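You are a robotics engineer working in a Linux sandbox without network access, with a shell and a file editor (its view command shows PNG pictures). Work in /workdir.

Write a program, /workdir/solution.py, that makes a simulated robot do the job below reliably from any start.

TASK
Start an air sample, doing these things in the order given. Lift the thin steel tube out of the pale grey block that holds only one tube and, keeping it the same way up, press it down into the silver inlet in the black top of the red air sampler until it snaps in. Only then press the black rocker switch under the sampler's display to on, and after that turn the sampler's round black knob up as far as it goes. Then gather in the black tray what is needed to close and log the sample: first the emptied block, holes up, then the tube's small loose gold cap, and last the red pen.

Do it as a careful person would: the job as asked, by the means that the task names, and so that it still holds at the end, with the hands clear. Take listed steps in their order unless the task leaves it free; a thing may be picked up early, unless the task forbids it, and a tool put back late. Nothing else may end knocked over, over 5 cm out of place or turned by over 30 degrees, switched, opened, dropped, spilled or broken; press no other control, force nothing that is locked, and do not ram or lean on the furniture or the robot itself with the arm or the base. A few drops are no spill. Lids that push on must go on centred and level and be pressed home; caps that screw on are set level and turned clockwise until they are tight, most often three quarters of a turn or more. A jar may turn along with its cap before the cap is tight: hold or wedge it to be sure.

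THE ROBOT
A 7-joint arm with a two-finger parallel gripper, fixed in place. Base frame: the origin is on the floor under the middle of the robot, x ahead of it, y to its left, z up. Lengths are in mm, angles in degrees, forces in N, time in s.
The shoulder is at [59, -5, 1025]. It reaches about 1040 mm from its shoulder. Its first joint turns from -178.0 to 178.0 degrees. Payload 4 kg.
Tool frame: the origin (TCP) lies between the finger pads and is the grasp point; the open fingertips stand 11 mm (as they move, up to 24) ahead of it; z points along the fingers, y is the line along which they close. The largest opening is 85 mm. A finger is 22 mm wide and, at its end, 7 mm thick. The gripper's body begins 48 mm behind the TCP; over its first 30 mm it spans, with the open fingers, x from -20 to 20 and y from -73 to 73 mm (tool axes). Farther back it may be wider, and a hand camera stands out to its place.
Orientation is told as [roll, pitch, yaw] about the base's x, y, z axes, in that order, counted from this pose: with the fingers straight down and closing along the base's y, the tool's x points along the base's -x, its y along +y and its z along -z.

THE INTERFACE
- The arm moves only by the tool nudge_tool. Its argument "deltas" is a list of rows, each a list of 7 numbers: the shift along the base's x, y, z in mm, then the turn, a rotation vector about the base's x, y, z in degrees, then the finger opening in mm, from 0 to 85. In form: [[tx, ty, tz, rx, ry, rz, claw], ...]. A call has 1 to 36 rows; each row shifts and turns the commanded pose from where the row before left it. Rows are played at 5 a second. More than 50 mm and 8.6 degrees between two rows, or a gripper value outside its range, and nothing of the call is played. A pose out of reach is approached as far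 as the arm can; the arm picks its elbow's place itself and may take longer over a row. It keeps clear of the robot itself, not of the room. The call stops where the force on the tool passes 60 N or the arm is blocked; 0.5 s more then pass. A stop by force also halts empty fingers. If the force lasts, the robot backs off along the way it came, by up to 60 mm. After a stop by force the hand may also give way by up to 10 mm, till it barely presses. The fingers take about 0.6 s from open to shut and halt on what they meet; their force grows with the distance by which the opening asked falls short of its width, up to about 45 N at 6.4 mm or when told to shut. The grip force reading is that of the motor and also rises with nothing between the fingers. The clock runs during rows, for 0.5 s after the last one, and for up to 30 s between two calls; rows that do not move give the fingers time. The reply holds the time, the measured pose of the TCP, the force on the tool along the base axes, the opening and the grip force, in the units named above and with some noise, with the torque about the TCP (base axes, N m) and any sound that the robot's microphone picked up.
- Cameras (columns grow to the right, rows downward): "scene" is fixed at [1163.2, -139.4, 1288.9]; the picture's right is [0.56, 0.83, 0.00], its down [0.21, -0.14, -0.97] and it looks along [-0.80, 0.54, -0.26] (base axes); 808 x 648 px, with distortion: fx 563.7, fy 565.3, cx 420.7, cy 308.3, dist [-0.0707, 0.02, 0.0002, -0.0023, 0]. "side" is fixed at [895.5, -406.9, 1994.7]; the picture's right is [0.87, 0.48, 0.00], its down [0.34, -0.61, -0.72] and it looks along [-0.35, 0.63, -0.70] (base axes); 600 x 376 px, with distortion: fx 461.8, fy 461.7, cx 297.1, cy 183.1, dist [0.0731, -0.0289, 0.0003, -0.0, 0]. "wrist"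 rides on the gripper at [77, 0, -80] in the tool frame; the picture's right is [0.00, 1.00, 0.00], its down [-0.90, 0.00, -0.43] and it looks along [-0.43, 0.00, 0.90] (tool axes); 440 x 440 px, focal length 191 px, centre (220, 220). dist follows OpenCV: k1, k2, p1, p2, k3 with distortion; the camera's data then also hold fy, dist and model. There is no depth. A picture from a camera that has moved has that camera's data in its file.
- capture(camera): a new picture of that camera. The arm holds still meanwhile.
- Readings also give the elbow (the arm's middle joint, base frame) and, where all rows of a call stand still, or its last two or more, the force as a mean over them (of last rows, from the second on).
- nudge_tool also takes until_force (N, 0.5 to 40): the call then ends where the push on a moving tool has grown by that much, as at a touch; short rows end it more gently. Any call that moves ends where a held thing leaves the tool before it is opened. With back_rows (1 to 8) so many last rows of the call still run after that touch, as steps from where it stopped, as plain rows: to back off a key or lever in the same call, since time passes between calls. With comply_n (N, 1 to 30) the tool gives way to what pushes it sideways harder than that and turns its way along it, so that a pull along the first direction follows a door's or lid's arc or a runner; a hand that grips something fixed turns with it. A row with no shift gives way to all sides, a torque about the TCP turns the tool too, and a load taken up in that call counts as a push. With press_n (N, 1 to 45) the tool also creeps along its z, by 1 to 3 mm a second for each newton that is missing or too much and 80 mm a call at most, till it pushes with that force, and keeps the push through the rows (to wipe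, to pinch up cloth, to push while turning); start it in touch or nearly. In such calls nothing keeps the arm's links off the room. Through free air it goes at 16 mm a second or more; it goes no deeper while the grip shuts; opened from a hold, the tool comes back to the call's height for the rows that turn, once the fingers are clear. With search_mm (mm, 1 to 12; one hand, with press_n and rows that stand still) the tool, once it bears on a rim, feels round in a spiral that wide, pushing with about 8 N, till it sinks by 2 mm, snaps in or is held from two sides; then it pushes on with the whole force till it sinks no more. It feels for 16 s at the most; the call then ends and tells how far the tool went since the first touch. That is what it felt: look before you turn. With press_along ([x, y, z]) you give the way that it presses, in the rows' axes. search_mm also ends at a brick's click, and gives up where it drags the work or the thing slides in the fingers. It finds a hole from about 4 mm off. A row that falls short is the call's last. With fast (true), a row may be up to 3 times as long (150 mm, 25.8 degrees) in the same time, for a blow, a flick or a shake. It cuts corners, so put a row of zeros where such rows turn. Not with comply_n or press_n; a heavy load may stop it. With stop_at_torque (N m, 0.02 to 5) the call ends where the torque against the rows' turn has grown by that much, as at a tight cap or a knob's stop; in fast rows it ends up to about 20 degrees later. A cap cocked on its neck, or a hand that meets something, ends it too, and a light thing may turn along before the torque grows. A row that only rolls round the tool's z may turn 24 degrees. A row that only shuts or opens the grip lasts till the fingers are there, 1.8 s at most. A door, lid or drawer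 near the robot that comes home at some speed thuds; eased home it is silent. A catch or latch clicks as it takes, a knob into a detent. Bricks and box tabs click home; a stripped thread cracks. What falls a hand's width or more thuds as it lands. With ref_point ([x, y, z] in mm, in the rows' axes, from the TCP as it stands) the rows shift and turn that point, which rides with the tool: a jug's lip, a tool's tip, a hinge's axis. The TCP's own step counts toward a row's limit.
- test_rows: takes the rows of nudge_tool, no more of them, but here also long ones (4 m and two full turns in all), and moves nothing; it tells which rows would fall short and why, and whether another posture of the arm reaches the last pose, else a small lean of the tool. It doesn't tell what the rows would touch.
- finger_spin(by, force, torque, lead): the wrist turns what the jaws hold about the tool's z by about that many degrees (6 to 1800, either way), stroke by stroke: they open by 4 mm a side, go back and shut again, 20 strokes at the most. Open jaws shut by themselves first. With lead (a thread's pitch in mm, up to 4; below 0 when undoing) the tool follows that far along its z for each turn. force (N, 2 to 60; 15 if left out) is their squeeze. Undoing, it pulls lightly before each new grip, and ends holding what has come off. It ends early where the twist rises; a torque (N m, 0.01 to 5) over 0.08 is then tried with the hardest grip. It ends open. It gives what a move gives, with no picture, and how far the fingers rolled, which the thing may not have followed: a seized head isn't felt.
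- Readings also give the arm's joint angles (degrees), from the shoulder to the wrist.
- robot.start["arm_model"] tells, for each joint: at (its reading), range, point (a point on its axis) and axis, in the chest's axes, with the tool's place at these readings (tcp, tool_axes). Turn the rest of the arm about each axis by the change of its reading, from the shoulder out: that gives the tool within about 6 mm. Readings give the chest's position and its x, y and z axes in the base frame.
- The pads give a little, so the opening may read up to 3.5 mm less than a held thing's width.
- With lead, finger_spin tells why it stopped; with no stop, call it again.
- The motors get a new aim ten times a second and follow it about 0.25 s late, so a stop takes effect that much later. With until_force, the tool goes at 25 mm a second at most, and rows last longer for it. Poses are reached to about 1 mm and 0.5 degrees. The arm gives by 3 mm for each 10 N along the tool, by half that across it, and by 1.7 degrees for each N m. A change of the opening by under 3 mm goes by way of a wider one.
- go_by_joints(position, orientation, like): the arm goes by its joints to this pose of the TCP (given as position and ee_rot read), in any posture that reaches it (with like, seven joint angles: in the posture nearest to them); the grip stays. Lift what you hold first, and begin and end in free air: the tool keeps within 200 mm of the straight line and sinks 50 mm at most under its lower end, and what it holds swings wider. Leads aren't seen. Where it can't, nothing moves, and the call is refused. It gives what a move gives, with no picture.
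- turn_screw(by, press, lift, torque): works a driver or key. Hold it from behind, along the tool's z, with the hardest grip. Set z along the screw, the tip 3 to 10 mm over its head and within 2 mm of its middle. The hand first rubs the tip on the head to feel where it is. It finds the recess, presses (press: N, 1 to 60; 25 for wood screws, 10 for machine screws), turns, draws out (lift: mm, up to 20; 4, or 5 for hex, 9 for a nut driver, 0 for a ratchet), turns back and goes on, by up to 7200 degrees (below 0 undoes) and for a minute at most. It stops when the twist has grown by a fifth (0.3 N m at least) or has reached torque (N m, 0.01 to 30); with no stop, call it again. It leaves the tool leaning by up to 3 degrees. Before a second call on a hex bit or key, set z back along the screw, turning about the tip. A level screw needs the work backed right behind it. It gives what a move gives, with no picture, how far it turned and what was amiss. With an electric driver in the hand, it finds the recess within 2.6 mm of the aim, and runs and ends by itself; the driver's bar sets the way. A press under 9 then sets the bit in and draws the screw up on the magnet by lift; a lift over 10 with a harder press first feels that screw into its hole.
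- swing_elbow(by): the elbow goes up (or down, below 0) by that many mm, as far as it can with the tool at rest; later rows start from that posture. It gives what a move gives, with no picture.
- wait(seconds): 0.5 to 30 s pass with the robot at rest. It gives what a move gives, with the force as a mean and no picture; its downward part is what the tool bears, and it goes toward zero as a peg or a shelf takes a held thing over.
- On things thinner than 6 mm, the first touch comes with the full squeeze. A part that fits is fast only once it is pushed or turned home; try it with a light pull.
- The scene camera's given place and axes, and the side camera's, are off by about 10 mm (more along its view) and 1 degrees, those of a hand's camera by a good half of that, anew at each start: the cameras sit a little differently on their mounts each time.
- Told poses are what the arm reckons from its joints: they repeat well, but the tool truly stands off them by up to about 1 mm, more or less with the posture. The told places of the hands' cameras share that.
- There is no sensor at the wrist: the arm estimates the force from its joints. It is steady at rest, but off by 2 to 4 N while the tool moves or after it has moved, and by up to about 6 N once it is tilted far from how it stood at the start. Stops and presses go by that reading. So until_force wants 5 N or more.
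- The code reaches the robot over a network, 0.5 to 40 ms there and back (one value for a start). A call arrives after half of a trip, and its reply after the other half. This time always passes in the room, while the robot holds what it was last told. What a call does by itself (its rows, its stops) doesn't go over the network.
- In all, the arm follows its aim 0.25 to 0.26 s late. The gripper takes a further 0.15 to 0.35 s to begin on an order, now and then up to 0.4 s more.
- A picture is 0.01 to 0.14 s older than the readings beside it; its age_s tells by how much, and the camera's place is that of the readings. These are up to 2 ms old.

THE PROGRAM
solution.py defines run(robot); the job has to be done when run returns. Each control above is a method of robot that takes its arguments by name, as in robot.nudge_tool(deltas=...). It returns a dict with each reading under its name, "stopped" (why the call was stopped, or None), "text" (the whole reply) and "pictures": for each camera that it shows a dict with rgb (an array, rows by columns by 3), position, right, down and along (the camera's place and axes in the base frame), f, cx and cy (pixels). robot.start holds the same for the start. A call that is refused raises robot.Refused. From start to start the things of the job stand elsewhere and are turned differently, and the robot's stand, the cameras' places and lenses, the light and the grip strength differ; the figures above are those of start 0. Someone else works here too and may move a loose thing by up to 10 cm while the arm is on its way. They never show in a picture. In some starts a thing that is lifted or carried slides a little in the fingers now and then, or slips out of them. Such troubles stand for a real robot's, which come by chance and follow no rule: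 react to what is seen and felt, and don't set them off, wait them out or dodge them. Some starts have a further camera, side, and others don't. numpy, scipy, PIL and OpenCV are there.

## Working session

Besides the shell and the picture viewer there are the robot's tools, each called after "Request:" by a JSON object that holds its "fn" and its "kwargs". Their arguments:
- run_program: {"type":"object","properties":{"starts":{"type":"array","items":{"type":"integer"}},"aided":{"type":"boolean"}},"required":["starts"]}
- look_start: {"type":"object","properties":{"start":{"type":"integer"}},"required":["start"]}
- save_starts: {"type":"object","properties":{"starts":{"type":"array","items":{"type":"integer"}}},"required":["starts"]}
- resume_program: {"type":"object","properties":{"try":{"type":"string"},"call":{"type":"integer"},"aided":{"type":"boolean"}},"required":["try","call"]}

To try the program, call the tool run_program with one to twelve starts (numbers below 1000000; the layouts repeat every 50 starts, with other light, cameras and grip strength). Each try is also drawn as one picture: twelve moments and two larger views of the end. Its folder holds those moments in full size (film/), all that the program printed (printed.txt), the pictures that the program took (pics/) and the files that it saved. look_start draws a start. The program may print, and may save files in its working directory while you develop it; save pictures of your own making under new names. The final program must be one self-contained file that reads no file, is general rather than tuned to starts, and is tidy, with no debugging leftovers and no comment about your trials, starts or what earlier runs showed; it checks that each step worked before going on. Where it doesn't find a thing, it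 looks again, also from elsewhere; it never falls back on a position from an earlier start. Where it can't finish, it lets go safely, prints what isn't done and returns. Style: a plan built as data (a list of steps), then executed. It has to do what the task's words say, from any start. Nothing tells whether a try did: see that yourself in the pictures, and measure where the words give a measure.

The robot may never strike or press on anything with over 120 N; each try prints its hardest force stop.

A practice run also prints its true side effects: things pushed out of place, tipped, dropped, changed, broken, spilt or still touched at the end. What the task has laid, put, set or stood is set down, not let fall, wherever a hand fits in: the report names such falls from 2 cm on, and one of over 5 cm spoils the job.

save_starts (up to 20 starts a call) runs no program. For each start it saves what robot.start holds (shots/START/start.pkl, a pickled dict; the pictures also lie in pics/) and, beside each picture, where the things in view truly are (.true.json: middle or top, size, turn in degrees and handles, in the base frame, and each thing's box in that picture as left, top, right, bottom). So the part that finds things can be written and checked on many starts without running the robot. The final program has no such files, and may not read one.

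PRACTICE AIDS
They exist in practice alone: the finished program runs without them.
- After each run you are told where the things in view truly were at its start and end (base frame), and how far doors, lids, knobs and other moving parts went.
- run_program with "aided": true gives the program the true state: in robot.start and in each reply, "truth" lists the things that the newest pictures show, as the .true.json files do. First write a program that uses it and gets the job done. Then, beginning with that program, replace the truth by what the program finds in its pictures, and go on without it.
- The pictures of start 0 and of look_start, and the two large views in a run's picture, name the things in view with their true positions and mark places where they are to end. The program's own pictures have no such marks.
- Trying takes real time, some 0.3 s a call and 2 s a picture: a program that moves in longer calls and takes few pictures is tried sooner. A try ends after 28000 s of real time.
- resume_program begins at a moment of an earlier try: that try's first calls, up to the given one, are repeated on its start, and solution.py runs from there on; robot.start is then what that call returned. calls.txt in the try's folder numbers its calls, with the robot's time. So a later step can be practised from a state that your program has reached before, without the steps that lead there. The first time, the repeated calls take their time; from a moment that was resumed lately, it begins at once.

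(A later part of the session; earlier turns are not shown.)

View /workdir/dev/a.png

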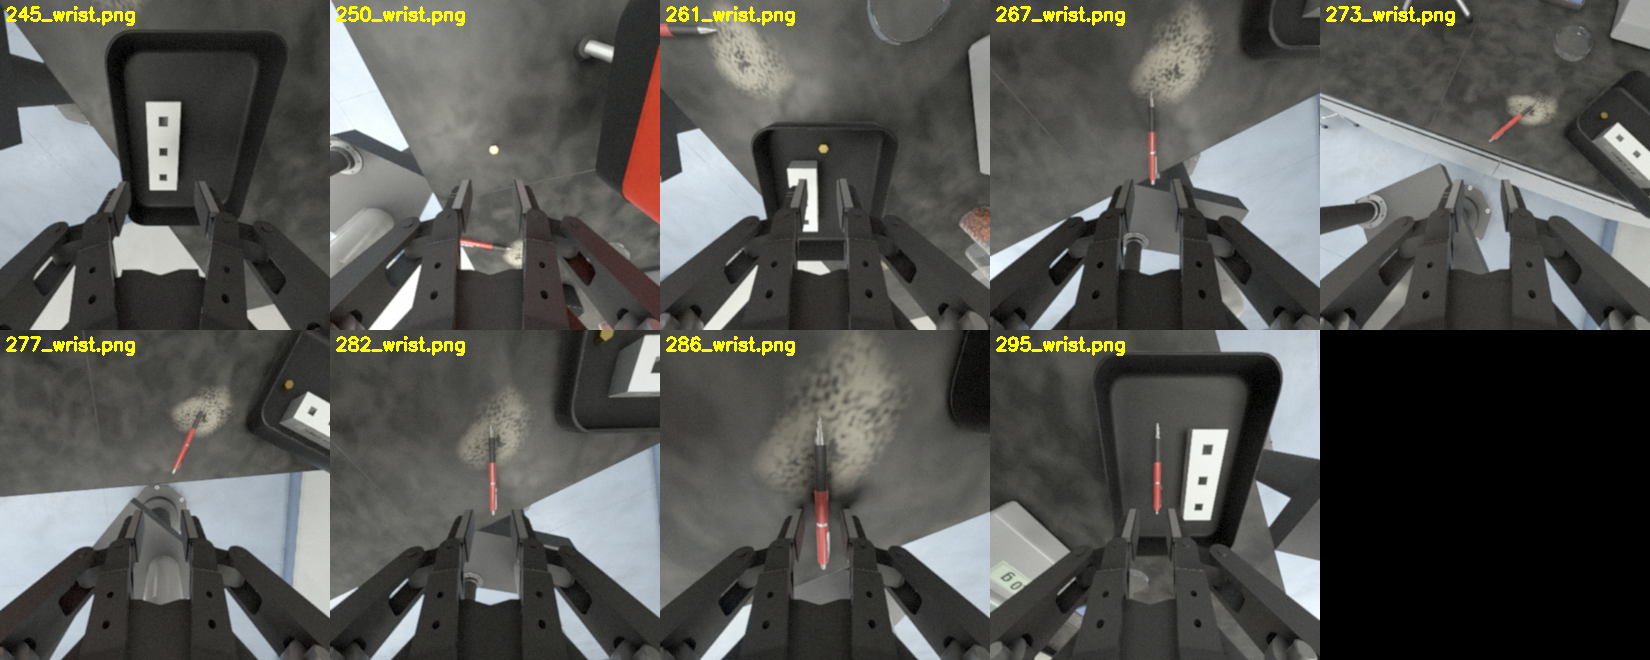

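Request:
{"fn": "run_program", "kwargs": {"starts": [124,125,126,127,128,129,131,132,133,134,135,136]}}

```text
start 124: the program ran to its end; ended at 311 s after 175 calls; force stops 0; side effects: none; picture: runs/035_start124/film.png
truly, at the start (base frame, mm): air sampler middle [380.0, 742.0, 1025.0], turned 47.0 degrees; sampler switch middle [414.0, 643.0, 1026.0], turned to -11.0 degrees (shut -11.0, open 11.0); flow knob middle [477.0, 707.0, 1026.0], turned to -0.0 degrees (shut 0.0, open 180.0); tube block middle [211.0, 688.0, 867.0], turned 151.0 degrees; black tray top [635.0, 181.0, 854.0], turned 37.0 degrees; tube cap middle [226.0, 552.0, 858.0], turned -45.0 degrees; pen middle [294.0, 423.0, 857.0], turned -162.0 degrees; black tray middle [635.0, 181.0, 877.0], turned 37.0 degrees
truly, at the end (base frame, mm): air sampler middle [381.0, 741.0, 1025.0], turned 47.0 degrees; sampler switch middle [414.0, 642.0, 1027.0], turned to 11.0 degrees (shut -11.0, open 11.0); flow knob middle [477.0, 706.0, 1026.0], turned to 180.0 degrees (shut 0.0, open 180.0); tube block middle [593.0, 148.0, 871.0], turned 127.0 degrees; black tray top [635.0, 181.0, 854.0], turned 37.0 degrees; pen middle [650.0, 191.0, 861.0], turned 127.0 degrees
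truly, parts that move: sampler switch turns from -11 (shut) to 11 (open) degrees: -11 at the start, -11 to 11 on the way, 11 at the end; flow knob turns from 0 (shut) to 180 (open) degrees: -0 at the start, -0 to 180 on the way, 180 at the end; lab balance tare button slides from 0 (shut) to 2 (open) mm: -0 at the start, -0 to -0 on the way, -0 at the end; lab balance side door slides from 0 (shut) to 108 (open) mm: 0 at the start, 0 to 0 on the way, 0 at the end
The job is done.

start 125: the program ran to its end; ended at 468 s after 234 calls; force stops 0; side effects: none; picture: runs/035_start125/film.png
truly, at the start (base frame, mm): air sampler middle [656.0, 150.0, 1025.0], turned 93.0 degrees; sampler switch middle [749.0, 105.0, 1026.0], turned to -11.0 degrees (shut -11.0, open 11.0); flow knob middle [748.0, 195.0, 1026.0], turned to -0.0 degrees (shut 0.0, open 180.0); tube block middle [436.0, 444.0, 867.0], turned 18.0 degrees; black tray top [425.0, -228.0, 854.0], turned -58.0 degrees; tube cap middle [450.0, 180.0, 858.0], turned -90.0 degrees; pen middle [444.0, 58.0, 857.0], turned -119.0 degrees; black tray middle [425.0, -228.0, 877.0], turned -58.0 degrees; petri dish middle [640.0, -140.0, 859.0], turned -90.0 degrees; ink pad middle [820.0, -80.0, 860.0], turned -90.0 degrees; lab balance tare button middle [761.0, -380.0, 913.0], slid to -0.0 (shut 0.0, open 2.0)
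truly, at the end (base frame, mm): air sampler middle [660.0, 146.0, 1025.0], turned 92.0 degrees; sampler switch middle [753.0, 99.0, 1027.0], turned to 11.0 degrees (shut -11.0, open 11.0); flow knob middle [752.0, 189.0, 1026.0], turned to 180.0 degrees (shut 0.0, open 180.0); tube block middle [398.0, -245.0, 871.0], turned -59.0 degrees; black tray top [425.0, -228.0, 854.0], turned -58.0 degrees; tube cap middle [378.0, -150.0, 862.0], turned -149.0 degrees; pen middle [458.0, -207.0, 861.0], turned 121.0 degrees; sorbent tube middle [675.0, 146.0, 1246.0], turned 95.0 degrees
truly, parts that move: sampler switch turns from -11 (shut) to 11 (open) degrees: -11 at the start, -11 to 11 on the way, 11 at the end; flow knob turns from 0 (shut) to 180 (open) degrees: -0 at the start, -0 to 180 on the way, 180 at the end; lab balance tare button slides from 0 (shut) to 2 (open) mm: -0 at the start, -0 to -0 on the way, -0 at the end; record drawer slides from 0 (shut) to 360 (open) mm: 0 at the start, 0 to 0 on the way, 0 at the end; sample drawer slides from 0 (shut) to 360 (open) mm: 0 at the start, 0 to 0 on the way, 0 at the end; lab balance side door slides from 0 (shut) to 108 (open) mm: 0 at the start, 0 to 0 on the way, 0 at the end
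The job is done.

start 126: the program ran to its end; ended at 316 s after 167 calls; force stops 0; side effects: none; picture: runs/035_start126/film.png
truly, at the start (base frame, mm): air sampler middle [416.0, 557.0, 1025.0], turned -132.0 degrees; sampler switch middle [382.0, 655.0, 1026.0], turned to -11.0 degrees (shut -11.0, open 11.0); flow knob middle [319.0, 590.0, 1026.0], turned to -0.0 degrees (shut 0.0, open 180.0); tube block middle [221.0, 603.0, 867.0], turned 59.0 degrees; black tray top [653.0, 114.0, 854.0], turned -136.0 degrees; tube cap middle [262.0, 445.0, 858.0], turned -45.0 degrees; pen middle [280.0, 311.0, 857.0], turned -106.0 degrees; black tray middle [653.0, 114.0, 877.0], turned -136.0 degrees; safety drawer middle [628.0, 140.0, 719.0], slid to 0.0 (shut 0.0, open 360.0); petri dish middle [622.0, 354.0, 859.0], turned -45.0 degrees
truly, at the end (base frame, mm): air sampler middle [416.0, 557.0, 1025.0], turned -132.0 degrees; sampler switch middle [382.0, 655.0, 1027.0], turned to 11.0 degrees (shut -11.0, open 11.0); flow knob middle [319.0, 591.0, 1026.0], turned to 180.0 degrees (shut 0.0, open 180.0); tube block middle [630.0, 137.0, 871.0], turned 44.0 degrees; black tray top [653.0, 114.0, 854.0], turned -136.0 degrees; pen middle [682.0, 87.0, 861.0], turned -136.0 degrees
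truly, parts that move: sampler switch turns from -11 (shut) to 11 (open) degrees: -11 at the start, -11 to 11 on the way, 11 at the end; flow knob turns from 0 (shut) to 180 (open) degrees: -0 at the start, -0 to 180 on the way, 180 at the end; safety drawer slides from 0 (shut) to 360 (open) mm: 0 at the start, 0 to 0 on the way, 0 at the end; record drawer slides from 0 (shut) to 360 (open) mm: 0 at the start, 0 to 0 on the way, 0 at the end; sample drawer slides from 0 (shut) to 360 (open) mm: 0 at the start, 0 to 0 on the way, 0 at the end; lab balance tare button slides from 0 (shut) to 2 (open) mm: -0 at the start, -0 to -0 on the way, -0 at the end; lab balance side door slides from 0 (shut) to 108 (open) mm: 0 at the start, 0 to 0 on the way, 0 at the end; cloth drawer slides from 0 (shut) to 360 (open) mm: 0 at the start, 0 to 0 on the way, 0 at the end
put the cap in the tray: the way is no longer open
The job is done.

start 127: the program ran to its end; ended at 538 s after 271 calls; force stops 0; side effects: none; picture: runs/035_start127/film.png
truly, at the start (base frame, mm): air sampler middle [450.0, 681.0, 1025.0], turned 3.0 degrees; sampler switch middle [405.0, 588.0, 1026.0], turned to -11.0 degrees (shut -11.0, open 11.0); flow knob middle [495.0, 589.0, 1026.0], turned to -0.0 degrees (shut 0.0, open 180.0); tube block middle [122.0, 602.0, 867.0], turned 18.0 degrees; black tray top [501.0, 158.0, 854.0], turned -136.0 degrees; tube cap middle [262.0, 445.0, 858.0], turned -45.0 degrees; pen middle [321.0, 378.0, 857.0], turned -153.0 degrees; black tray middle [501.0, 158.0, 877.0], turned -136.0 degrees
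truly, at the end (base frame, mm): air sampler middle [450.0, 681.0, 1025.0], turned 3.0 degrees; sampler switch middle [405.0, 588.0, 1027.0], turned to 11.0 degrees (shut -11.0, open 11.0); flow knob middle [495.0, 589.0, 1026.0], turned to 180.0 degrees (shut 0.0, open 180.0); tube block middle [480.0, 181.0, 871.0], turned 44.0 degrees; black tray top [501.0, 158.0, 854.0], turned -136.0 degrees; tube cap middle [566.0, 221.0, 862.0], turned -75.0 degrees; pen middle [528.0, 132.0, 860.0], turned -136.0 degrees
truly, parts that move: sampler switch turns from -11 (shut) to 11 (open) degrees: -11 at the start, -11 to 11 on the way, 11 at the end; flow knob turns from 0 (shut) to 180 (open) degrees: -0 at the start, -0 to 180 on the way, 180 at the end; lab balance tare button slides from 0 (shut) to 2 (open) mm: -0 at the start, -0 to -0 on the way, -0 at the end; lab balance side door slides from 0 (shut) to 108 (open) mm: 0 at the start, 0 to 0 on the way, 0 at the end
press the tube into the inlet: the tube did not snap in
put the pen in the tray: the pen is not where it was
The job is done.

start 128: the program ran to its end; ended at 274 s after 152 calls; force stops 0; side effects: none; picture: runs/035_start128/film.png
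truly, at the start (base frame, mm): air sampler middle [655.0, 181.0, 1025.0], turned 18.0 degrees; sampler switch middle [636.0, 78.0, 1026.0], turned to -11.0 degrees (shut -11.0, open 11.0); flow knob middle [722.0, 103.0, 1026.0], turned to -0.0 degrees (shut 0.0, open 180.0); tube block middle [520.0, 494.0, 867.0], turned 104.0 degrees; black tray top [498.0, -255.0, 854.0], turned 84.0 degrees; tube cap middle [500.0, 180.0, 858.0], turned -90.0 degrees; pen middle [447.0, 74.0, 857.0], turned -146.0 degrees; black tray middle [498.0, -255.0, 877.0], turned 84.0 degrees; petri dish middle [690.0, -140.0, 859.0], turned -90.0 degrees
truly, at the end (base frame, mm): air sampler middle [656.0, 180.0, 1025.0], turned 18.0 degrees; sampler switch middle [636.0, 77.0, 1027.0], turned to 11.0 degrees (shut -11.0, open 11.0); flow knob middle [722.0, 102.0, 1026.0], turned to 180.0 degrees (shut 0.0, open 180.0); tube block middle [466.0, -250.0, 871.0], turned 85.0 degrees; black tray top [498.0, -255.0, 854.0], turned 84.0 degrees; tube cap middle [507.0, -164.0, 862.0], turned -127.0 degrees; pen middle [534.0, -258.0, 861.0], turned -96.0 degrees; sorbent tube middle [661.0, 165.0, 1246.0], turned 75.0 degrees
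truly, parts that move: sampler switch turns from -11 (shut) to 11 (open) degrees: -11 at the start, -11 to 11 on the way, 11 at the end; flow knob turns from 0 (shut) to 180 (open) degrees: -0 at the start, -0 to 180 on the way, 180 at the end; lab balance tare button slides from 0 (shut) to 2 (open) mm: -0 at the start, -0 to -0 on the way, -0 at the end; lab balance side door slides from 0 (shut) to 108 (open) mm: 0 at the start, 0 to 0 on the way, 0 at the end
The job is done.

start 129: the program ran to its end; ended at 530 s after 277 calls; force stops 0; side effects: none; picture: runs/035_start129/film.png
truly, at the start (base frame, mm): air sampler middle [362.0, 568.0, 1025.0], turned 115.0 degrees; sampler switch middle [465.0, 561.0, 1026.0], turned to -11.0 degrees (shut -11.0, open 11.0); flow knob middle [430.0, 644.0, 1026.0], turned to -0.0 degrees (shut 0.0, open 180.0); tube block middle [75.0, 659.0, 867.0], turned -16.0 degrees; black tray top [537.0, 112.0, 854.0], turned -49.0 degrees; tube cap middle [191.0, 445.0, 858.0], turned -45.0 degrees; pen middle [417.0, 303.0, 857.0], turned -123.0 degrees; black tray middle [537.0, 112.0, 877.0], turned -49.0 degrees; beaker of silica gel middle [863.0, 99.0, 899.0], turned -45.0 degrees
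truly, at the end (base frame, mm): air sampler middle [360.0, 563.0, 1025.0], turned 114.0 degrees; sampler switch middle [464.0, 556.0, 1027.0], turned to 11.0 degrees (shut -11.0, open 11.0); flow knob middle [429.0, 639.0, 1026.0], turned to 180.0 degrees (shut 0.0, open 180.0); tube block middle [513.0, 92.0, 871.0], turned -48.0 degrees; black tray top [537.0, 112.0, 854.0], turned -49.0 degrees; tube cap middle [477.0, 180.0, 862.0], turned -47.0 degrees; pen middle [567.0, 138.0, 861.0], turned 132.0 degrees
truly, parts that move: sampler switch turns from -11 (shut) to 11 (open) degrees: -11 at the start, -11 to 11 on the way, 11 at the end; flow knob turns from 0 (shut) to 180 (open) degrees: -0 at the start, -0 to 180 on the way, 180 at the end; lab balance tare button slides from 0 (shut) to 2 (open) mm: -0 at the start, -0 to -0 on the way, -0 at the end; lab balance side door slides from 0 (shut) to 108 (open) mm: 0 at the start, 0 to 0 on the way, 0 at the end
put the block in the tray: the hand met something
The job is done.

start 131: the program ran to its end; ended at 786 s after 414 calls; force stops 0; side effects: none; picture: runs/035_start131/film.png
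truly, at the start (base frame, mm): air sampler middle [445.0, 618.0, 1025.0], turned 172.0 degrees; sampler switch middle [507.0, 702.0, 1026.0], turned to -11.0 degrees (shut -11.0, open 11.0); flow knob middle [418.0, 717.0, 1026.0], turned to -0.0 degrees (shut 0.0, open 180.0); tube block middle [65.0, 697.0, 867.0], turned 23.0 degrees; black tray top [602.0, 161.0, 854.0], turned 43.0 degrees; tube cap middle [226.0, 481.0, 858.0], turned -45.0 degrees; pen middle [304.0, 457.0, 857.0], turned 74.0 degrees; black tray middle [602.0, 161.0, 877.0], turned 43.0 degrees
truly, at the end (base frame, mm): air sampler middle [435.0, 617.0, 1025.0], turned 173.0 degrees; sampler switch middle [496.0, 701.0, 1027.0], turned to 11.0 degrees (shut -11.0, open 11.0); flow knob middle [407.0, 715.0, 1026.0], turned to 180.0 degrees (shut 0.0, open 180.0); tube block middle [644.0, 200.0, 871.0], turned -48.0 degrees; black tray top [602.0, 161.0, 854.0], turned 43.0 degrees; tube cap middle [536.0, 100.0, 862.0], turned -16.0 degrees; pen middle [594.0, 150.0, 861.0], turned 133.0 degrees
truly, parts that move: sampler switch turns from -11 (shut) to 11 (open) degrees: -11 at the start, -11 to 11 on the way, 11 at the end; flow knob turns from 0 (shut) to 180 (open) degrees: -0 at the start, -0 to 180 on the way, 180 at the end; lab balance tare button slides from 0 (shut) to 2 (open) mm: -0 at the start, -0 to -0 on the way, -0 at the end; lab balance side door slides from 0 (shut) to 108 (open) mm: 0 at the start, 0 to 0 on the way, 0 at the end
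press the tube into the inlet: stopped in row 15: the held thing left the tool; the commanded pose is now the measured one
put the block in the tray: the block is not where it was
The job is done.

start 132: the program ran to its end; ended at 248 s after 143 calls; force stops 0; side effects: none; picture: runs/035_start132/film.png
truly, at the start (base frame, mm): air sampler middle [709.0, 180.0, 1025.0], turned -166.0 degrees; sampler switch middle [736.0, 281.0, 1026.0], turned to -11.0 degrees (shut -11.0, open 11.0); flow knob middle [647.0, 262.0, 1026.0], turned to -0.0 degrees (shut 0.0, open 180.0); tube block middle [437.0, 446.0, 867.0], turned -24.0 degrees; black tray top [426.0, -132.0, 854.0], turned -11.0 degrees; tube cap middle [450.0, 180.0, 858.0], turned -90.0 degrees; pen middle [587.0, 30.0, 857.0], turned -9.0 degrees; black tray middle [426.0, -132.0, 877.0], turned -11.0 degrees; petri dish middle [640.0, -140.0, 859.0], turned -90.0 degrees
truly, at the end (base frame, mm): air sampler middle [709.0, 180.0, 1025.0], turned -166.0 degrees; sampler switch middle [735.0, 281.0, 1027.0], turned to 11.0 degrees (shut -11.0, open 11.0); flow knob middle [647.0, 262.0, 1026.0], turned to 180.0 degrees (shut 0.0, open 180.0); tube block middle [420.0, -163.0, 871.0], turned -11.0 degrees; black tray top [426.0, -132.0, 854.0], turned -11.0 degrees; tube cap middle [339.0, -114.0, 862.0], turned -160.0 degrees; pen middle [432.0, -102.0, 860.0], turned -11.0 degrees; sorbent tube middle [705.0, 195.0, 1246.0], turned -22.0 degrees; black tray middle [426.0, -132.0, 877.0], turned -11.0 degrees
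truly, parts that move: sampler switch turns from -11 (shut) to 11 (open) degrees: -11 at the start, -11 to 11 on the way, 11 at the end; flow knob turns from 0 (shut) to 180 (open) degrees: -0 at the start, -0 to 180 on the way, 180 at the end; record drawer slides from 0 (shut) to 360 (open) mm: 0 at the start, 0 to 0 on the way, 0 at the end; sample drawer slides from 0 (shut) to 360 (open) mm: 0 at the start, 0 to 0 on the way, 0 at the end; safety drawer slides from 0 (shut) to 360 (open) mm: 0 at the start, 0 to 0 on the way, 0 at the end; lab balance tare button slides from 0 (shut) to 2 (open) mm: -0 at the start, -0 to -0 on the way, -0 at the end
The job is done.

start 133: the program ran to its end; ended at 497 s after 272 calls; force stops 0; side effects: none; picture: runs/035_start133/film.png
truly, at the start (base frame, mm): air sampler middle [377.0, 609.0, 1025.0], turned 79.0 degrees; sampler switch middle [458.0, 543.0, 1026.0], turned to -11.0 degrees (shut -11.0, open 11.0); flow knob middle [477.0, 631.0, 1026.0], turned to -0.0 degrees (shut 0.0, open 180.0); tube block middle [37.0, 699.0, 867.0], turned 61.0 degrees; black tray top [479.0, 167.0, 854.0], turned 123.0 degrees; tube cap middle [226.0, 481.0, 858.0], turned -45.0 degrees; pen middle [262.0, 375.0, 857.0], turned 162.0 degrees; black tray middle [479.0, 167.0, 877.0], turned 123.0 degrees
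truly, at the end (base frame, mm): air sampler middle [376.0, 611.0, 1025.0], turned 79.0 degrees; sampler switch middle [456.0, 544.0, 1027.0], turned to 11.0 degrees (shut -11.0, open 11.0); flow knob middle [476.0, 632.0, 1026.0], turned to 179.9 degrees (shut 0.0, open 180.0); tube block middle [448.0, 212.0, 871.0], turned 32.0 degrees; black tray top [483.0, 163.0, 854.0], turned 123.0 degrees; tube cap middle [529.0, 87.0, 862.0], turned -146.0 degrees; pen middle [487.0, 156.0, 861.0], turned -148.0 degrees
truly, parts that move: sampler switch turns from -11 (shut) to 11 (open) degrees: -11 at the start, -11 to 11 on the way, 11 at the end; flow knob turns from 0 (shut) to 180 (open) degrees: -0 at the start, -0 to 180 on the way, 179.9 at the end; lab balance tare button slides from 0 (shut) to 2 (open) mm: -0 at the start, -0 to -0 on the way, -0 at the end; lab balance side door slides from 0 (shut) to 108 (open) mm: 0 at the start, 0 to 0 on the way, 0 at the end
The job is done.

start 134: the program ran to its end; ended at 1534 s after 823 calls; force stops 0; side effects: sorbent tube tipped; sampler knob was not taken as far as it goes; picture: runs/035_start134/film.png
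truly, at the start (base frame, mm): air sampler middle [774.0, 108.0, 1025.0], turned -78.0 degrees; sampler switch middle [674.0, 138.0, 1026.0], turned to -11.0 degrees (shut -11.0, open 11.0); flow knob middle [691.0, 49.0, 1026.0], turned to -0.0 degrees (shut 0.0, open 180.0); tube block middle [559.0, 480.0, 867.0], turned -91.0 degrees; black tray top [488.0, -140.0, 854.0], turned 173.0 degrees; tube cap middle [500.0, 180.0, 858.0], turned -90.0 degrees; pen middle [614.0, 129.0, 857.0], turned -101.0 degrees; black tray middle [488.0, -140.0, 877.0], turned 173.0 degrees; petri dish middle [690.0, -140.0, 859.0], turned -90.0 degrees
truly, at the end (base frame, mm): air sampler middle [774.0, 108.0, 1025.0], turned -78.0 degrees; sampler switch middle [674.0, 138.0, 1026.0], turned to -11.0 degrees (shut -11.0, open 11.0); flow knob middle [691.0, 49.0, 1026.0], turned to 0.0 degrees (shut 0.0, open 180.0); tube block middle [559.0, 480.0, 867.0], turned -91.0 degrees; black tray top [489.0, -140.0, 854.0], turned 173.0 degrees; tube cap middle [500.0, 180.0, 858.0], turned -90.0 degrees; pen middle [519.0, -141.0, 861.0], turned 174.0 degrees
truly, parts that move: sampler switch turns from -11 (shut) to 11 (open) degrees: -11 at the start, -11 to -11 on the way, -11 at the end; flow knob turns from 0 (shut) to 180 (open) degrees: -0 at the start, -0 to -0 on the way, 0 at the end; lab balance tare button slides from 0 (shut) to 2 (open) mm: -0 at the start, -0 to -0 on the way, -0 at the end; record drawer slides from 0 (shut) to 360 (open) mm: 0 at the start, 0 to 0 on the way, 0 at the end; safety drawer slides from 0 (shut) to 360 (open) mm: 0 at the start, 0 to 0 on the way, 0 at the end; sample drawer slides from 0 (shut) to 360 (open) mm: 0 at the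 start, 0 to 0 on the way, 0 at the end; lab balance side door slides from 0 (shut) to 108 (open) mm: 0 at the start, 0 to 0 on the way, 0 at the end
press the tube into the inlet: stopped in row 17: the held thing left the tool; the commanded pose is now the measured one
press the tube into the inlet: stopped in row 8: the held thing left the tool; the commanded pose is now the measured one
press the tube into the inlet: stopped in row 3: the held thing left the tool; the commanded pose is now the measured one
press the tube into the inlet: the lying tube slipped out
press the tube into the inlet: the tube did not snap in
press the tube into the inlet: the way is no longer open
press the tube into the inlet: the tube did not snap in
press the tube into the inlet: not found: lying tube
press the tube into the inlet: not found: lying tube
press the tube into the inlet: no way to the lying tube is open to the arm
press the tube into the inlet: no way to the lying tube is open to the arm
press the tube into the inlet: not found: lying tube
Not done: press the tube into the inlet; press the switch to on; turn the knob up; turn the sampler back as it stood; put the block in the tray; put the cap in the tray; put the pen in the tray; make sure that the tube is still seated; take the hand clear

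start 135: the program ran to its end; ended at 857 s after 465 calls; force stops 0; side effects: none; picture: runs/035_start135/film.png
truly, at the start (base frame, mm): air sampler middle [406.0, 666.0, 1025.0], turned 64.0 degrees; sampler switch middle [467.0, 581.0, 1026.0], turned to -11.0 degrees (shut -11.0, open 11.0); flow knob middle [508.0, 661.0, 1026.0], turned to -0.0 degrees (shut 0.0, open 180.0); tube block middle [229.0, 602.0, 867.0], turned -37.0 degrees; black tray top [560.0, 164.0, 854.0], turned 136.0 degrees; tube cap middle [226.0, 481.0, 858.0], turned -45.0 degrees; pen middle [279.0, 380.0, 857.0], turned -81.0 degrees; black tray middle [560.0, 164.0, 877.0], turned 136.0 degrees
truly, at the end (base frame, mm): air sampler middle [407.0, 666.0, 1025.0], turned 64.0 degrees; sampler switch middle [468.0, 581.0, 1027.0], turned to 11.0 degrees (shut -11.0, open 11.0); flow knob middle [509.0, 661.0, 1026.0], turned to 180.0 degrees (shut 0.0, open 180.0); tube block middle [291.0, 420.0, 875.0], turned -37.0 degrees; black tray top [560.0, 164.0, 854.0], turned 136.0 degrees; tube cap middle [226.0, 481.0, 858.0], turned -45.0 degrees; pen middle [279.0, 380.0, 857.0], turned -81.0 degrees; sorbent tube middle [421.0, 659.0, 1246.0], turned -74.0 degrees; petri dish middle [587.0, 389.0, 859.0], turned -45.0 degrees; ink pad middle [672.0, 558.0, 860.0], turned -45.0 degrees; black tray middle [560.0, 164.0, 877.0], turned 136.0 degrees
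truly, parts that move: sampler switch turns from -11 (shut) to 11 (open) degrees: -11 at the start, -11 to 11 on the way, 11 at the end; flow knob turns from 0 (shut) to 180 (open) degrees: -0 at the start, -0 to 180 on the way, 180 at the end; lab balance tare button slides from 0 (shut) to 2 (open) mm: -0 at the start, -0 to -0 on the way, -0 at the end; lab balance side door slides from 0 (shut) to 108 (open) mm: 0 at the start, 0 to 0 on the way, 0 at the end
put the block in the tray: stopped in row 13: the held thing left the tool; the commanded pose is now the measured one
put the block in the tray: the tipped block is not where it was
put the block in the tray: the tipped block is not where it was
put the block in the tray: the tipped block is not where it was
put the block in the tray: the block is not where it was
put the block in the tray: the tipped block is not where it was
put the block in the tray: the tipped block is not where it was
put the block in the tray: the block is not where it was
put the block in the tray: the block is not where it was
put the block in the tray: the block is not where it was
put the block in the tray: the tipped block is not where it was
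put the block in the tray: the tipped block is not where it was
Not done: put the block in the tray; put the cap in the tray; put the pen in the tray; make sure that the tube is still seated; take the hand clear

start 136: the program ran to its end; ended at 271 s after 151 calls; force stops 0; side effects: none; picture: runs/035_start136/film.png
truly, at the start (base frame, mm): air sampler middle [509.0, 682.0, 1025.0], turned 16.0 degrees; sampler switch middle [487.0, 581.0, 1026.0], turned to -11.0 degrees (shut -11.0, open 11.0); flow knob middle [574.0, 603.0, 1026.0], turned to -0.0 degrees (shut 0.0, open 180.0); tube block middle [250.0, 640.0, 867.0], turned -57.0 degrees; black tray top [665.0, 117.0, 854.0], turned -32.0 degrees; tube cap middle [262.0, 516.0, 858.0], turned -45.0 degrees; pen middle [386.0, 462.0, 857.0], turned -51.0 degrees; black tray middle [665.0, 117.0, 877.0], turned -32.0 degrees
truly, at the end (base frame, mm): air sampler middle [509.0, 682.0, 1025.0], turned 16.0 degrees; sampler switch middle [486.0, 581.0, 1027.0], turned to 11.0 degrees (shut -11.0, open 11.0); flow knob middle [574.0, 603.0, 1026.0], turned to 180.0 degrees (shut 0.0, open 180.0); tube block middle [614.0, 149.0, 871.0], turned -122.0 degrees; black tray top [665.0, 117.0, 854.0], turned -32.0 degrees; tube cap middle [701.0, 94.0, 862.0], turned -78.0 degrees; pen middle [673.0, 111.0, 861.0], turned -122.0 degrees
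truly, parts that move: sampler switch turns from -11 (shut) to 11 (open) degrees: -11 at the start, -11 to 11 on the way, 11 at the end; flow knob turns from 0 (shut) to 180 (open) degrees: -0 at the start, -0 to 180 on the way, 180 at the end; record drawer slides from 0 (shut) to 360 (open) mm: 0 at the start, 0 to 0 on the way, 0 at the end; sample drawer slides from 0 (shut) to 360 (open) mm: 0 at the start, 0 to 0 on the way, 0 at the end; lab balance tare button slides from 0 (shut) to 2 (open) mm: -0 at the start, -0 to -0 on the way, -0 at the end; safety drawer slides from 0 (shut) to 360 (open) mm: 0 at the start, 0 to 0 on the way, 0 at the end; cloth drawer slides from 0 (shut) to 360 (open) mm: 0 at the start, 0 to 0 on the way, 0 at the end; lab balance side door slides from 0 (shut) to 108 (open) mm: 0 at the start, 0 to 0 on the way, 0 at the end
The job is done.
```

```bash
cd /workdir && cat parts/30_find.py
```

```text
# ---------------------------------------------------------------- the things, and finding them

BENCH = 852.0
SAMPLER_HALF, SAMPLER_HEIGHT = np.array([99.2, 69.7]), 340.0
INLET = np.array([0.0, 0.0, 346.0])
DISPLAY = np.array([0.0, -70.3, 234.0])
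ROCKER = np.array([-50.0, -69.7, 174.0])
KNOB = np.array([40.5, -69.7, 174.0])
FACE = turn(X, 90)
KNOB_WIDTH, KNOB_HEIGHT, KNOB_TRAVEL = 34.0, 17.3, 180.0
HOLES = np.array([-42.0, 0.0, 42.0])
TRAY_HALF, TRAY_FLOOR = (127.5, 92.7), 4.0
TUBE_LENGTH, TUBE_WIDTH, NUT_WIDTH = 95.0, 6.0, 16.5
TUBE_FOOT = np.array([HOLES[0], 0.0, 6.0])

# edges: rows of (point, along, toward the bright side, side from which it shows) in the thing's frame;
# channel and contrast: the picture in which they show, and how strongly; share: how many of them have to match;
# cell, step and period: the grid of places and turns that is scanned.
Shape = namedtuple("Shape", "edges channel contrast share cell step period")


def edges_of(corners, spacing, margin=0.12, bright=1, seen_from=0, lean=0.0):
    """Edges of a level polygon, bright inside (1) or outside (-1), seen from within (-1), without (1) or above (0)."""
    point, along, inward = np.moveaxis(outline(corners, spacing, margin), 1, 0)
    return np.stack([point, along, bright * (inward + lean * Z), -seen_from * inward + (seen_from == 0) * Z], 1)


def silhouette(half_y, height):
    """The far upper and the near lower edges of the block."""
    return np.vstack([edges_of(rectangle(65, half_y, height), 14, seen_from=-1), edges_of(rectangle(65, half_y, 0), 28, seen_from=1)])


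def red_band():
    """The lower and the upper edges of the sampler's red case."""
    return np.vstack([edges_of(rectangle(*SAMPLER_HALF, z), 20, 0.18, bright, 1, 3.0) for z, bright in ((127.5, 1), (291.7, -1))])


HOLE_EDGES = np.vstack([edges_of(rectangle(6.3, 6.3, 30, x), 9, 0.35, -1) for x in HOLES])
DISPLAY_EDGES = edges_of(rectangle(64.5, 20.5, 0), 8, bright=-1) @ FACE.T + np.outer([1, 0, 0, 0], DISPLAY)
TRAY_EDGES = np.vstack([edges_of(rectangle(*TRAY_HALF, 50), 25, 0.2, -1, -1), edges_of(rectangle(126.5, 91.5, 0), 25, 0.2, -1, 1)])
SHAPES = {
    "sampler": Shape(red_band(), "redness", 0.7, 0.65, 8, 7.5, 180),
    "face": Shape(np.vstack([red_band(), DISPLAY_EDGES]), "redness", 0.7, 0.65, 4, 7.5, 360),
    "inlet": Shape(edges_of(hexagon(NUT_WIDTH, INLET[2]), 5, 0.3), "grey", 0.6, 0.78, 2, 15, 60),
    "block": Shape(np.vstack([silhouette(21, 30), HOLE_EDGES]), "grey", 0.5, 0.8, 4, 6, 180),
    "tipped block": Shape(silhouette(15, 42), "grey", 0.5, 0.8, 4, 6, 180),
    "upturned block": Shape(silhouette(21, 30), "grey", 0.5, 0.85, 4, 6, 180),
    "cap": Shape(edges_of(hexagon(12, 12), 5, 0.3), "goldness", 0.35, 0.74, 3, 30, 60),
    "glaring cap": Shape(edges_of(hexagon(12, 12), 5, 0.3), "grey", 0.8, 0.74, 2, 15, 60),
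    "pen": Shape(edges_of(rectangle(40.9, 4.9, 6), 9, 0.2), "redness", 0.4, 0.79, 3, 6, 180),
    "standing tube": Shape(edges_of(hexagon(11, 9), 5, 0.3), "goldness", 0.25, 0.65, 3, 30, 60),
    "lying tube": Shape(edges_of(rectangle(TUBE_LENGTH / 2, 2.2, 5), 9, 0.2), "grey", 0.4, 0.75, 3, 4, 180),
    "tray": Shape(TRAY_EDGES, "grey", 0.4, 0.73, 8, 6, 180),
}


def scan(views, shape, centre, span, count):
    """The poses within span of a centre, and level with it, at which the shape's edges stand out most in the views."""
    half, rim = int(span / shape.cell), int(np.linalg.norm(shape.edges[:, 0, :2], axis=1).max() / shape.cell) + 3
    steps = np.arange(-half - rim, half + rim + 1) * shape.cell
    grid = np.stack(np.meshgrid(steps + centre[0], steps + centre[1], centre[2:3], indexing="ij"), -1)[:, :, 0]
    yaws = np.arange(0, shape.period, shape.step)
    total, number = np.zeros((2, len(yaws), 2 * half + 1, 2 * half + 1), np.float32)

    def window(level, offset):
        i, j = np.round(offset[:2] / shape.cell).astype(int) + rim
        return level[i:i + 2 * half + 1, j:j + 2 * half + 1]

    for view, z in itertools.product(views, np.unique(shape.edges[:, 0, 2])):
        pixels = view.project(grid + Z * z)
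        level, shown = sample(getattr(view, shape.channel), pixels), view.shows(pixels)
        scale = (sample(view.grey, pixels) + 6) * np.float32(shape.contrast / 2)
        to_eye = np.moveaxis(view.eye - window(grid, 0 * Z), -1, 0).astype(np.float32)
        for k, yaw in enumerate(yaws):
            for point, _, bright, facing in shape.edges[shape.edges[:, 0, 2] == z] @ turn(Z, yaw).T:
                light, dark = point + np.outer([1, -1], unit(flat(bright))) * shape.cell
                seen = window(shown, light) & window(shown, dark)
                if facing[2] == 0:
                    seen &= to_eye[0] * np.float32(facing[0]) + to_eye[1] * np.float32(facing[1]) > point @ facing
                rise = (window(level, light) - window(level, dark)) / (window(scale, light) + window(scale, dark))
                total[k] += np.clip(rise, -1, 1) * seen
                number[k] += seen
    total /= number + 0.3 * len(shape.edges)
    for _ in range(count):
        k, i, j = np.unravel_index(np.argmax(total), total.shape)
        yield np.r_[grid[i + rim, j + rim], yaws[k]]
        total[:, max(i - rim // 2, 0):i + rim // 2 + 1, max(j - rim // 2, 0):j + rim // 2 + 1] = -np.inf


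def fit(views, shape, first, level_known=True):
    """Draw a pose onto the edges in the views. Returns it, the share of its edges that match, and their number."""
    free, change = np.array([1, 1, not level_known, 1]), np.zeros(4)
    for reach in (1.3 * shape.cell, 0.6 * shape.cell, 0):
        traced, wanted = [], 0
        for view in views:
            edges = placed_edges(shape.edges, first + free * change)
            per_mm = view.focal / np.linalg.norm(view.eye - edges[:, 0].mean(0))
            pixels, normal, peak = view.trace(getattr(view, shape.channel), edges, max(1.5, round(reach * per_mm)))
            seen = view.shows(pixels) & (np.sum(unit(view.eye - edges[:, 0]) * edges[:, 3], 1) > 0.02)
            found = seen & (peak > 0.15 * shape.contrast * (sample(view.grey, pixels) + 6))
            traced.append((view, shape.edges[found, 0], pixels[found], normal[found] / max(per_mm, 1)))
            wanted += seen.sum()

        def errors(guess):
            return np.concatenate([np.sum((view.project(place(points, first + free * guess)) - pixels) * normal, 1)
                                   for view, points, pixels, normal in traced] + [guess * [0.02, 0.02, 0.1, 0.01]])

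        result = least_squares(errors, change, loss="cauchy", f_scale=0.5 + reach / 8)
        change = result.x
    matched = np.sum(np.abs(result.fun[:-4]) < 1.5)
    return first + free * change, matched / max(wanted, 1), matched


def rod_contrast(views, start, end, radius):
    """How strongly a thin rod between two points stands out from what lies on both sides of it."""
    line, contrasts = np.linspace(start, end, 15), []
    for view in views:
        aside = np.cross(unit(start - view.eye), unit(end - start))
        pixels = view.project(line[:, None] + np.outer([-2.3, 2.3, -0.7, -0.35, 0, 0.35, 0.7], unit(aside) * radius))
        level = np.log(sample(view.grey, pixels[view.shows(pixels).all(1)]) + 6)
        if len(level) > 7 and np.linalg.norm(aside) > 0.25:
            sides, rod = level[:, :2], level[:, 2:]
            contrasts.append(np.median(np.maximum(rod.max(1) - sides.max(1), sides.min(1) - rod.min(1))))
    return np.mean(contrasts) if contrasts else 0.0


def tube_contrast(views, foot):
    return rod_contrast(views, foot + Z * 30, foot + Z * 92, 3.2)


def nib_evidence(views, pose):
    """Above 0 where the views show the pen's dark grip and bright nib ahead of its red part, below 0 where behind it."""
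    return sum(side * rod_contrast(views, *place([[side * start, 0, 5], [side * end, 0, 5]], pose), radius)
               for side in (1, -1) for start, end, radius in ((52, 68, 5), (76, 88, 3.5)))


def display_evidence(views, sampler):
    """Above 0 where the views show a display on the sampler's face, below 0 where they show plain red there."""
    points = place(DISPLAY + np.outer(np.linspace(-50, 50, 11), X), sampler)
    evidence = 0.0
    for view in views:
        pixels = view.project(points)
        red = sample(view.redness, pixels) > 0.4 * (sample(view.grey, pixels) + 6)
        squareness = unit(view.eye - points[5]) @ heading(sampler[3] - 90)
        evidence += max(squareness, 0) * np.sum((1 - 2 * red) * view.shows(pixels))
    return evidence


def gold_evidence(views, point):
    """Above 0 where the views show gold at a point."""
    pixels = [(view, view.project(point[None])) for view in views]
    return max([(sample(view.goldness, at) / (sample(view.grey, at) + 6))[0] - 0.15 for view, at in pixels if view.shows(at)], default=-1)


def hole_evidence(views, pose, middle, normal):
    """Above 0 where the views show holes in a face of the block, below 0 where they show it plain."""
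    points = place(middle + np.outer([*HOLES, *(HOLES + 14), *(HOLES - 14)], X), pose)
    evidence = 0.0
    for view in views:
        pixels, squareness = view.project(points), unit(view.eye - points[1]) @ turn(Z, pose[3]) @ normal
        if squareness > 0.25 and view.shows(pixels).all():
            level = sample(view.grey, pixels) + 6
            evidence += squareness * (0.88 - level[:3].mean() / level[3:].mean())
    return evidence


# For things whose outline is the same when turned round: the evidence that a pose is the right way round.
LANDMARKS = {
    "sampler": display_evidence,
    "block": lambda views, pose: tube_contrast(views, place(TUBE_FOOT, pose)),
    "pen": nib_evidence,
    "glaring cap": lambda views, pose: gold_evidence(views, pose[:3] + Z * 12),
    "standing tube": lambda views, pose: sorted([0, *(tube_contrast([view], pose[:3]) for view in views)])[-2] - 0.1,
    "lying tube": lambda views, pose: gold_evidence(views, place([-41, 0, 7], pose)),
    "tipped block": lambda views, pose: hole_evidence(views, pose, [0, -15, 21], -Y) - hole_evidence(views, pose, [0, 15, 21], Y),
    "upturned block": lambda views, pose: -hole_evidence(views, pose, [0, 0, 30], Z),
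}
BLOCKS = ("block", "tipped block", "upturned block")
STRAY_TUBES = ("lying tube", "standing tube")
# Shapes that are easily mistaken; in a wide search they count only where their landmark shows.
VAGUE = (*STRAY_TUBES, *BLOCKS[1:], "glaring cap")


def spot(views, name, near, span, tray=None):
    """The pose of a thing that the views show within span of a place, on its level or in the tray, or None."""
    shape, landmark, wide = SHAPES[name], LANDMARKS.get(name), span > 50
    fits, enough = [], len(shape.edges) * (1.2 if wide and name in STRAY_TUBES else 0.35)
    for first in scan(views, shape, near, span, 4 if wide else 1):
        if tray is not None and name != "tray" and first[2] < BENCH + 2 * TRAY_FLOOR:
            first[2] = BENCH + TRAY_FLOOR * np.all(np.abs(local(first[:3], tray)[:2]) < TRAY_HALF)
        fits.append(fit(views, shape, first, level_known=name != "inlet"))
    for pose, share, matched in sorted(fits, key=lambda found: -found[2] * found[1] ** 2):
        if share > shape.share - 0.1 * (len(views) == 1) and matched > enough:
            if landmark:
                pose = max(pose, pose + [0, 0, 0, 180], key=lambda turned: landmark(views, turned))
            if not (wide and name in VAGUE) or landmark(views, pose) > 0.02:
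                return pose
    return spot(views, "glaring cap", near, span, tray) if name == "cap" and span < 200 else None


def pointer_angle(view, sampler):
    """How far the white pointer on the knob is turned clockwise from straight up, or None if it does not show."""
    steps = np.arange(-17, 17.1, 0.25)
    spots = np.array([[x, y, KNOB_HEIGHT] for x in steps for y in steps if np.hypot(x, y) < 17])
    pixels = view.project(place(spots @ FACE.T + KNOB, sampler))
    pale = (sample(view.colour.min(2), pixels) - sample(np.maximum(view.redness, 0), pixels)) * view.shows(pixels)
    weights = np.maximum(pale - (pale.max() + np.median(pale)) / 2, 0)
    middle = np.average(spots[:, :2], 0, weights + 1e-9)
    spreads, directions = np.linalg.eigh(np.cov(spots[:, :2].T, aweights=weights + 1e-9))
    along = directions[:, 1] * np.sign(directions[:, 1] @ middle)
    if spreads[1] < 4 * spreads[0] or along @ middle < 3:
        return None
    return wrap(-bearing(along)) + 90
```

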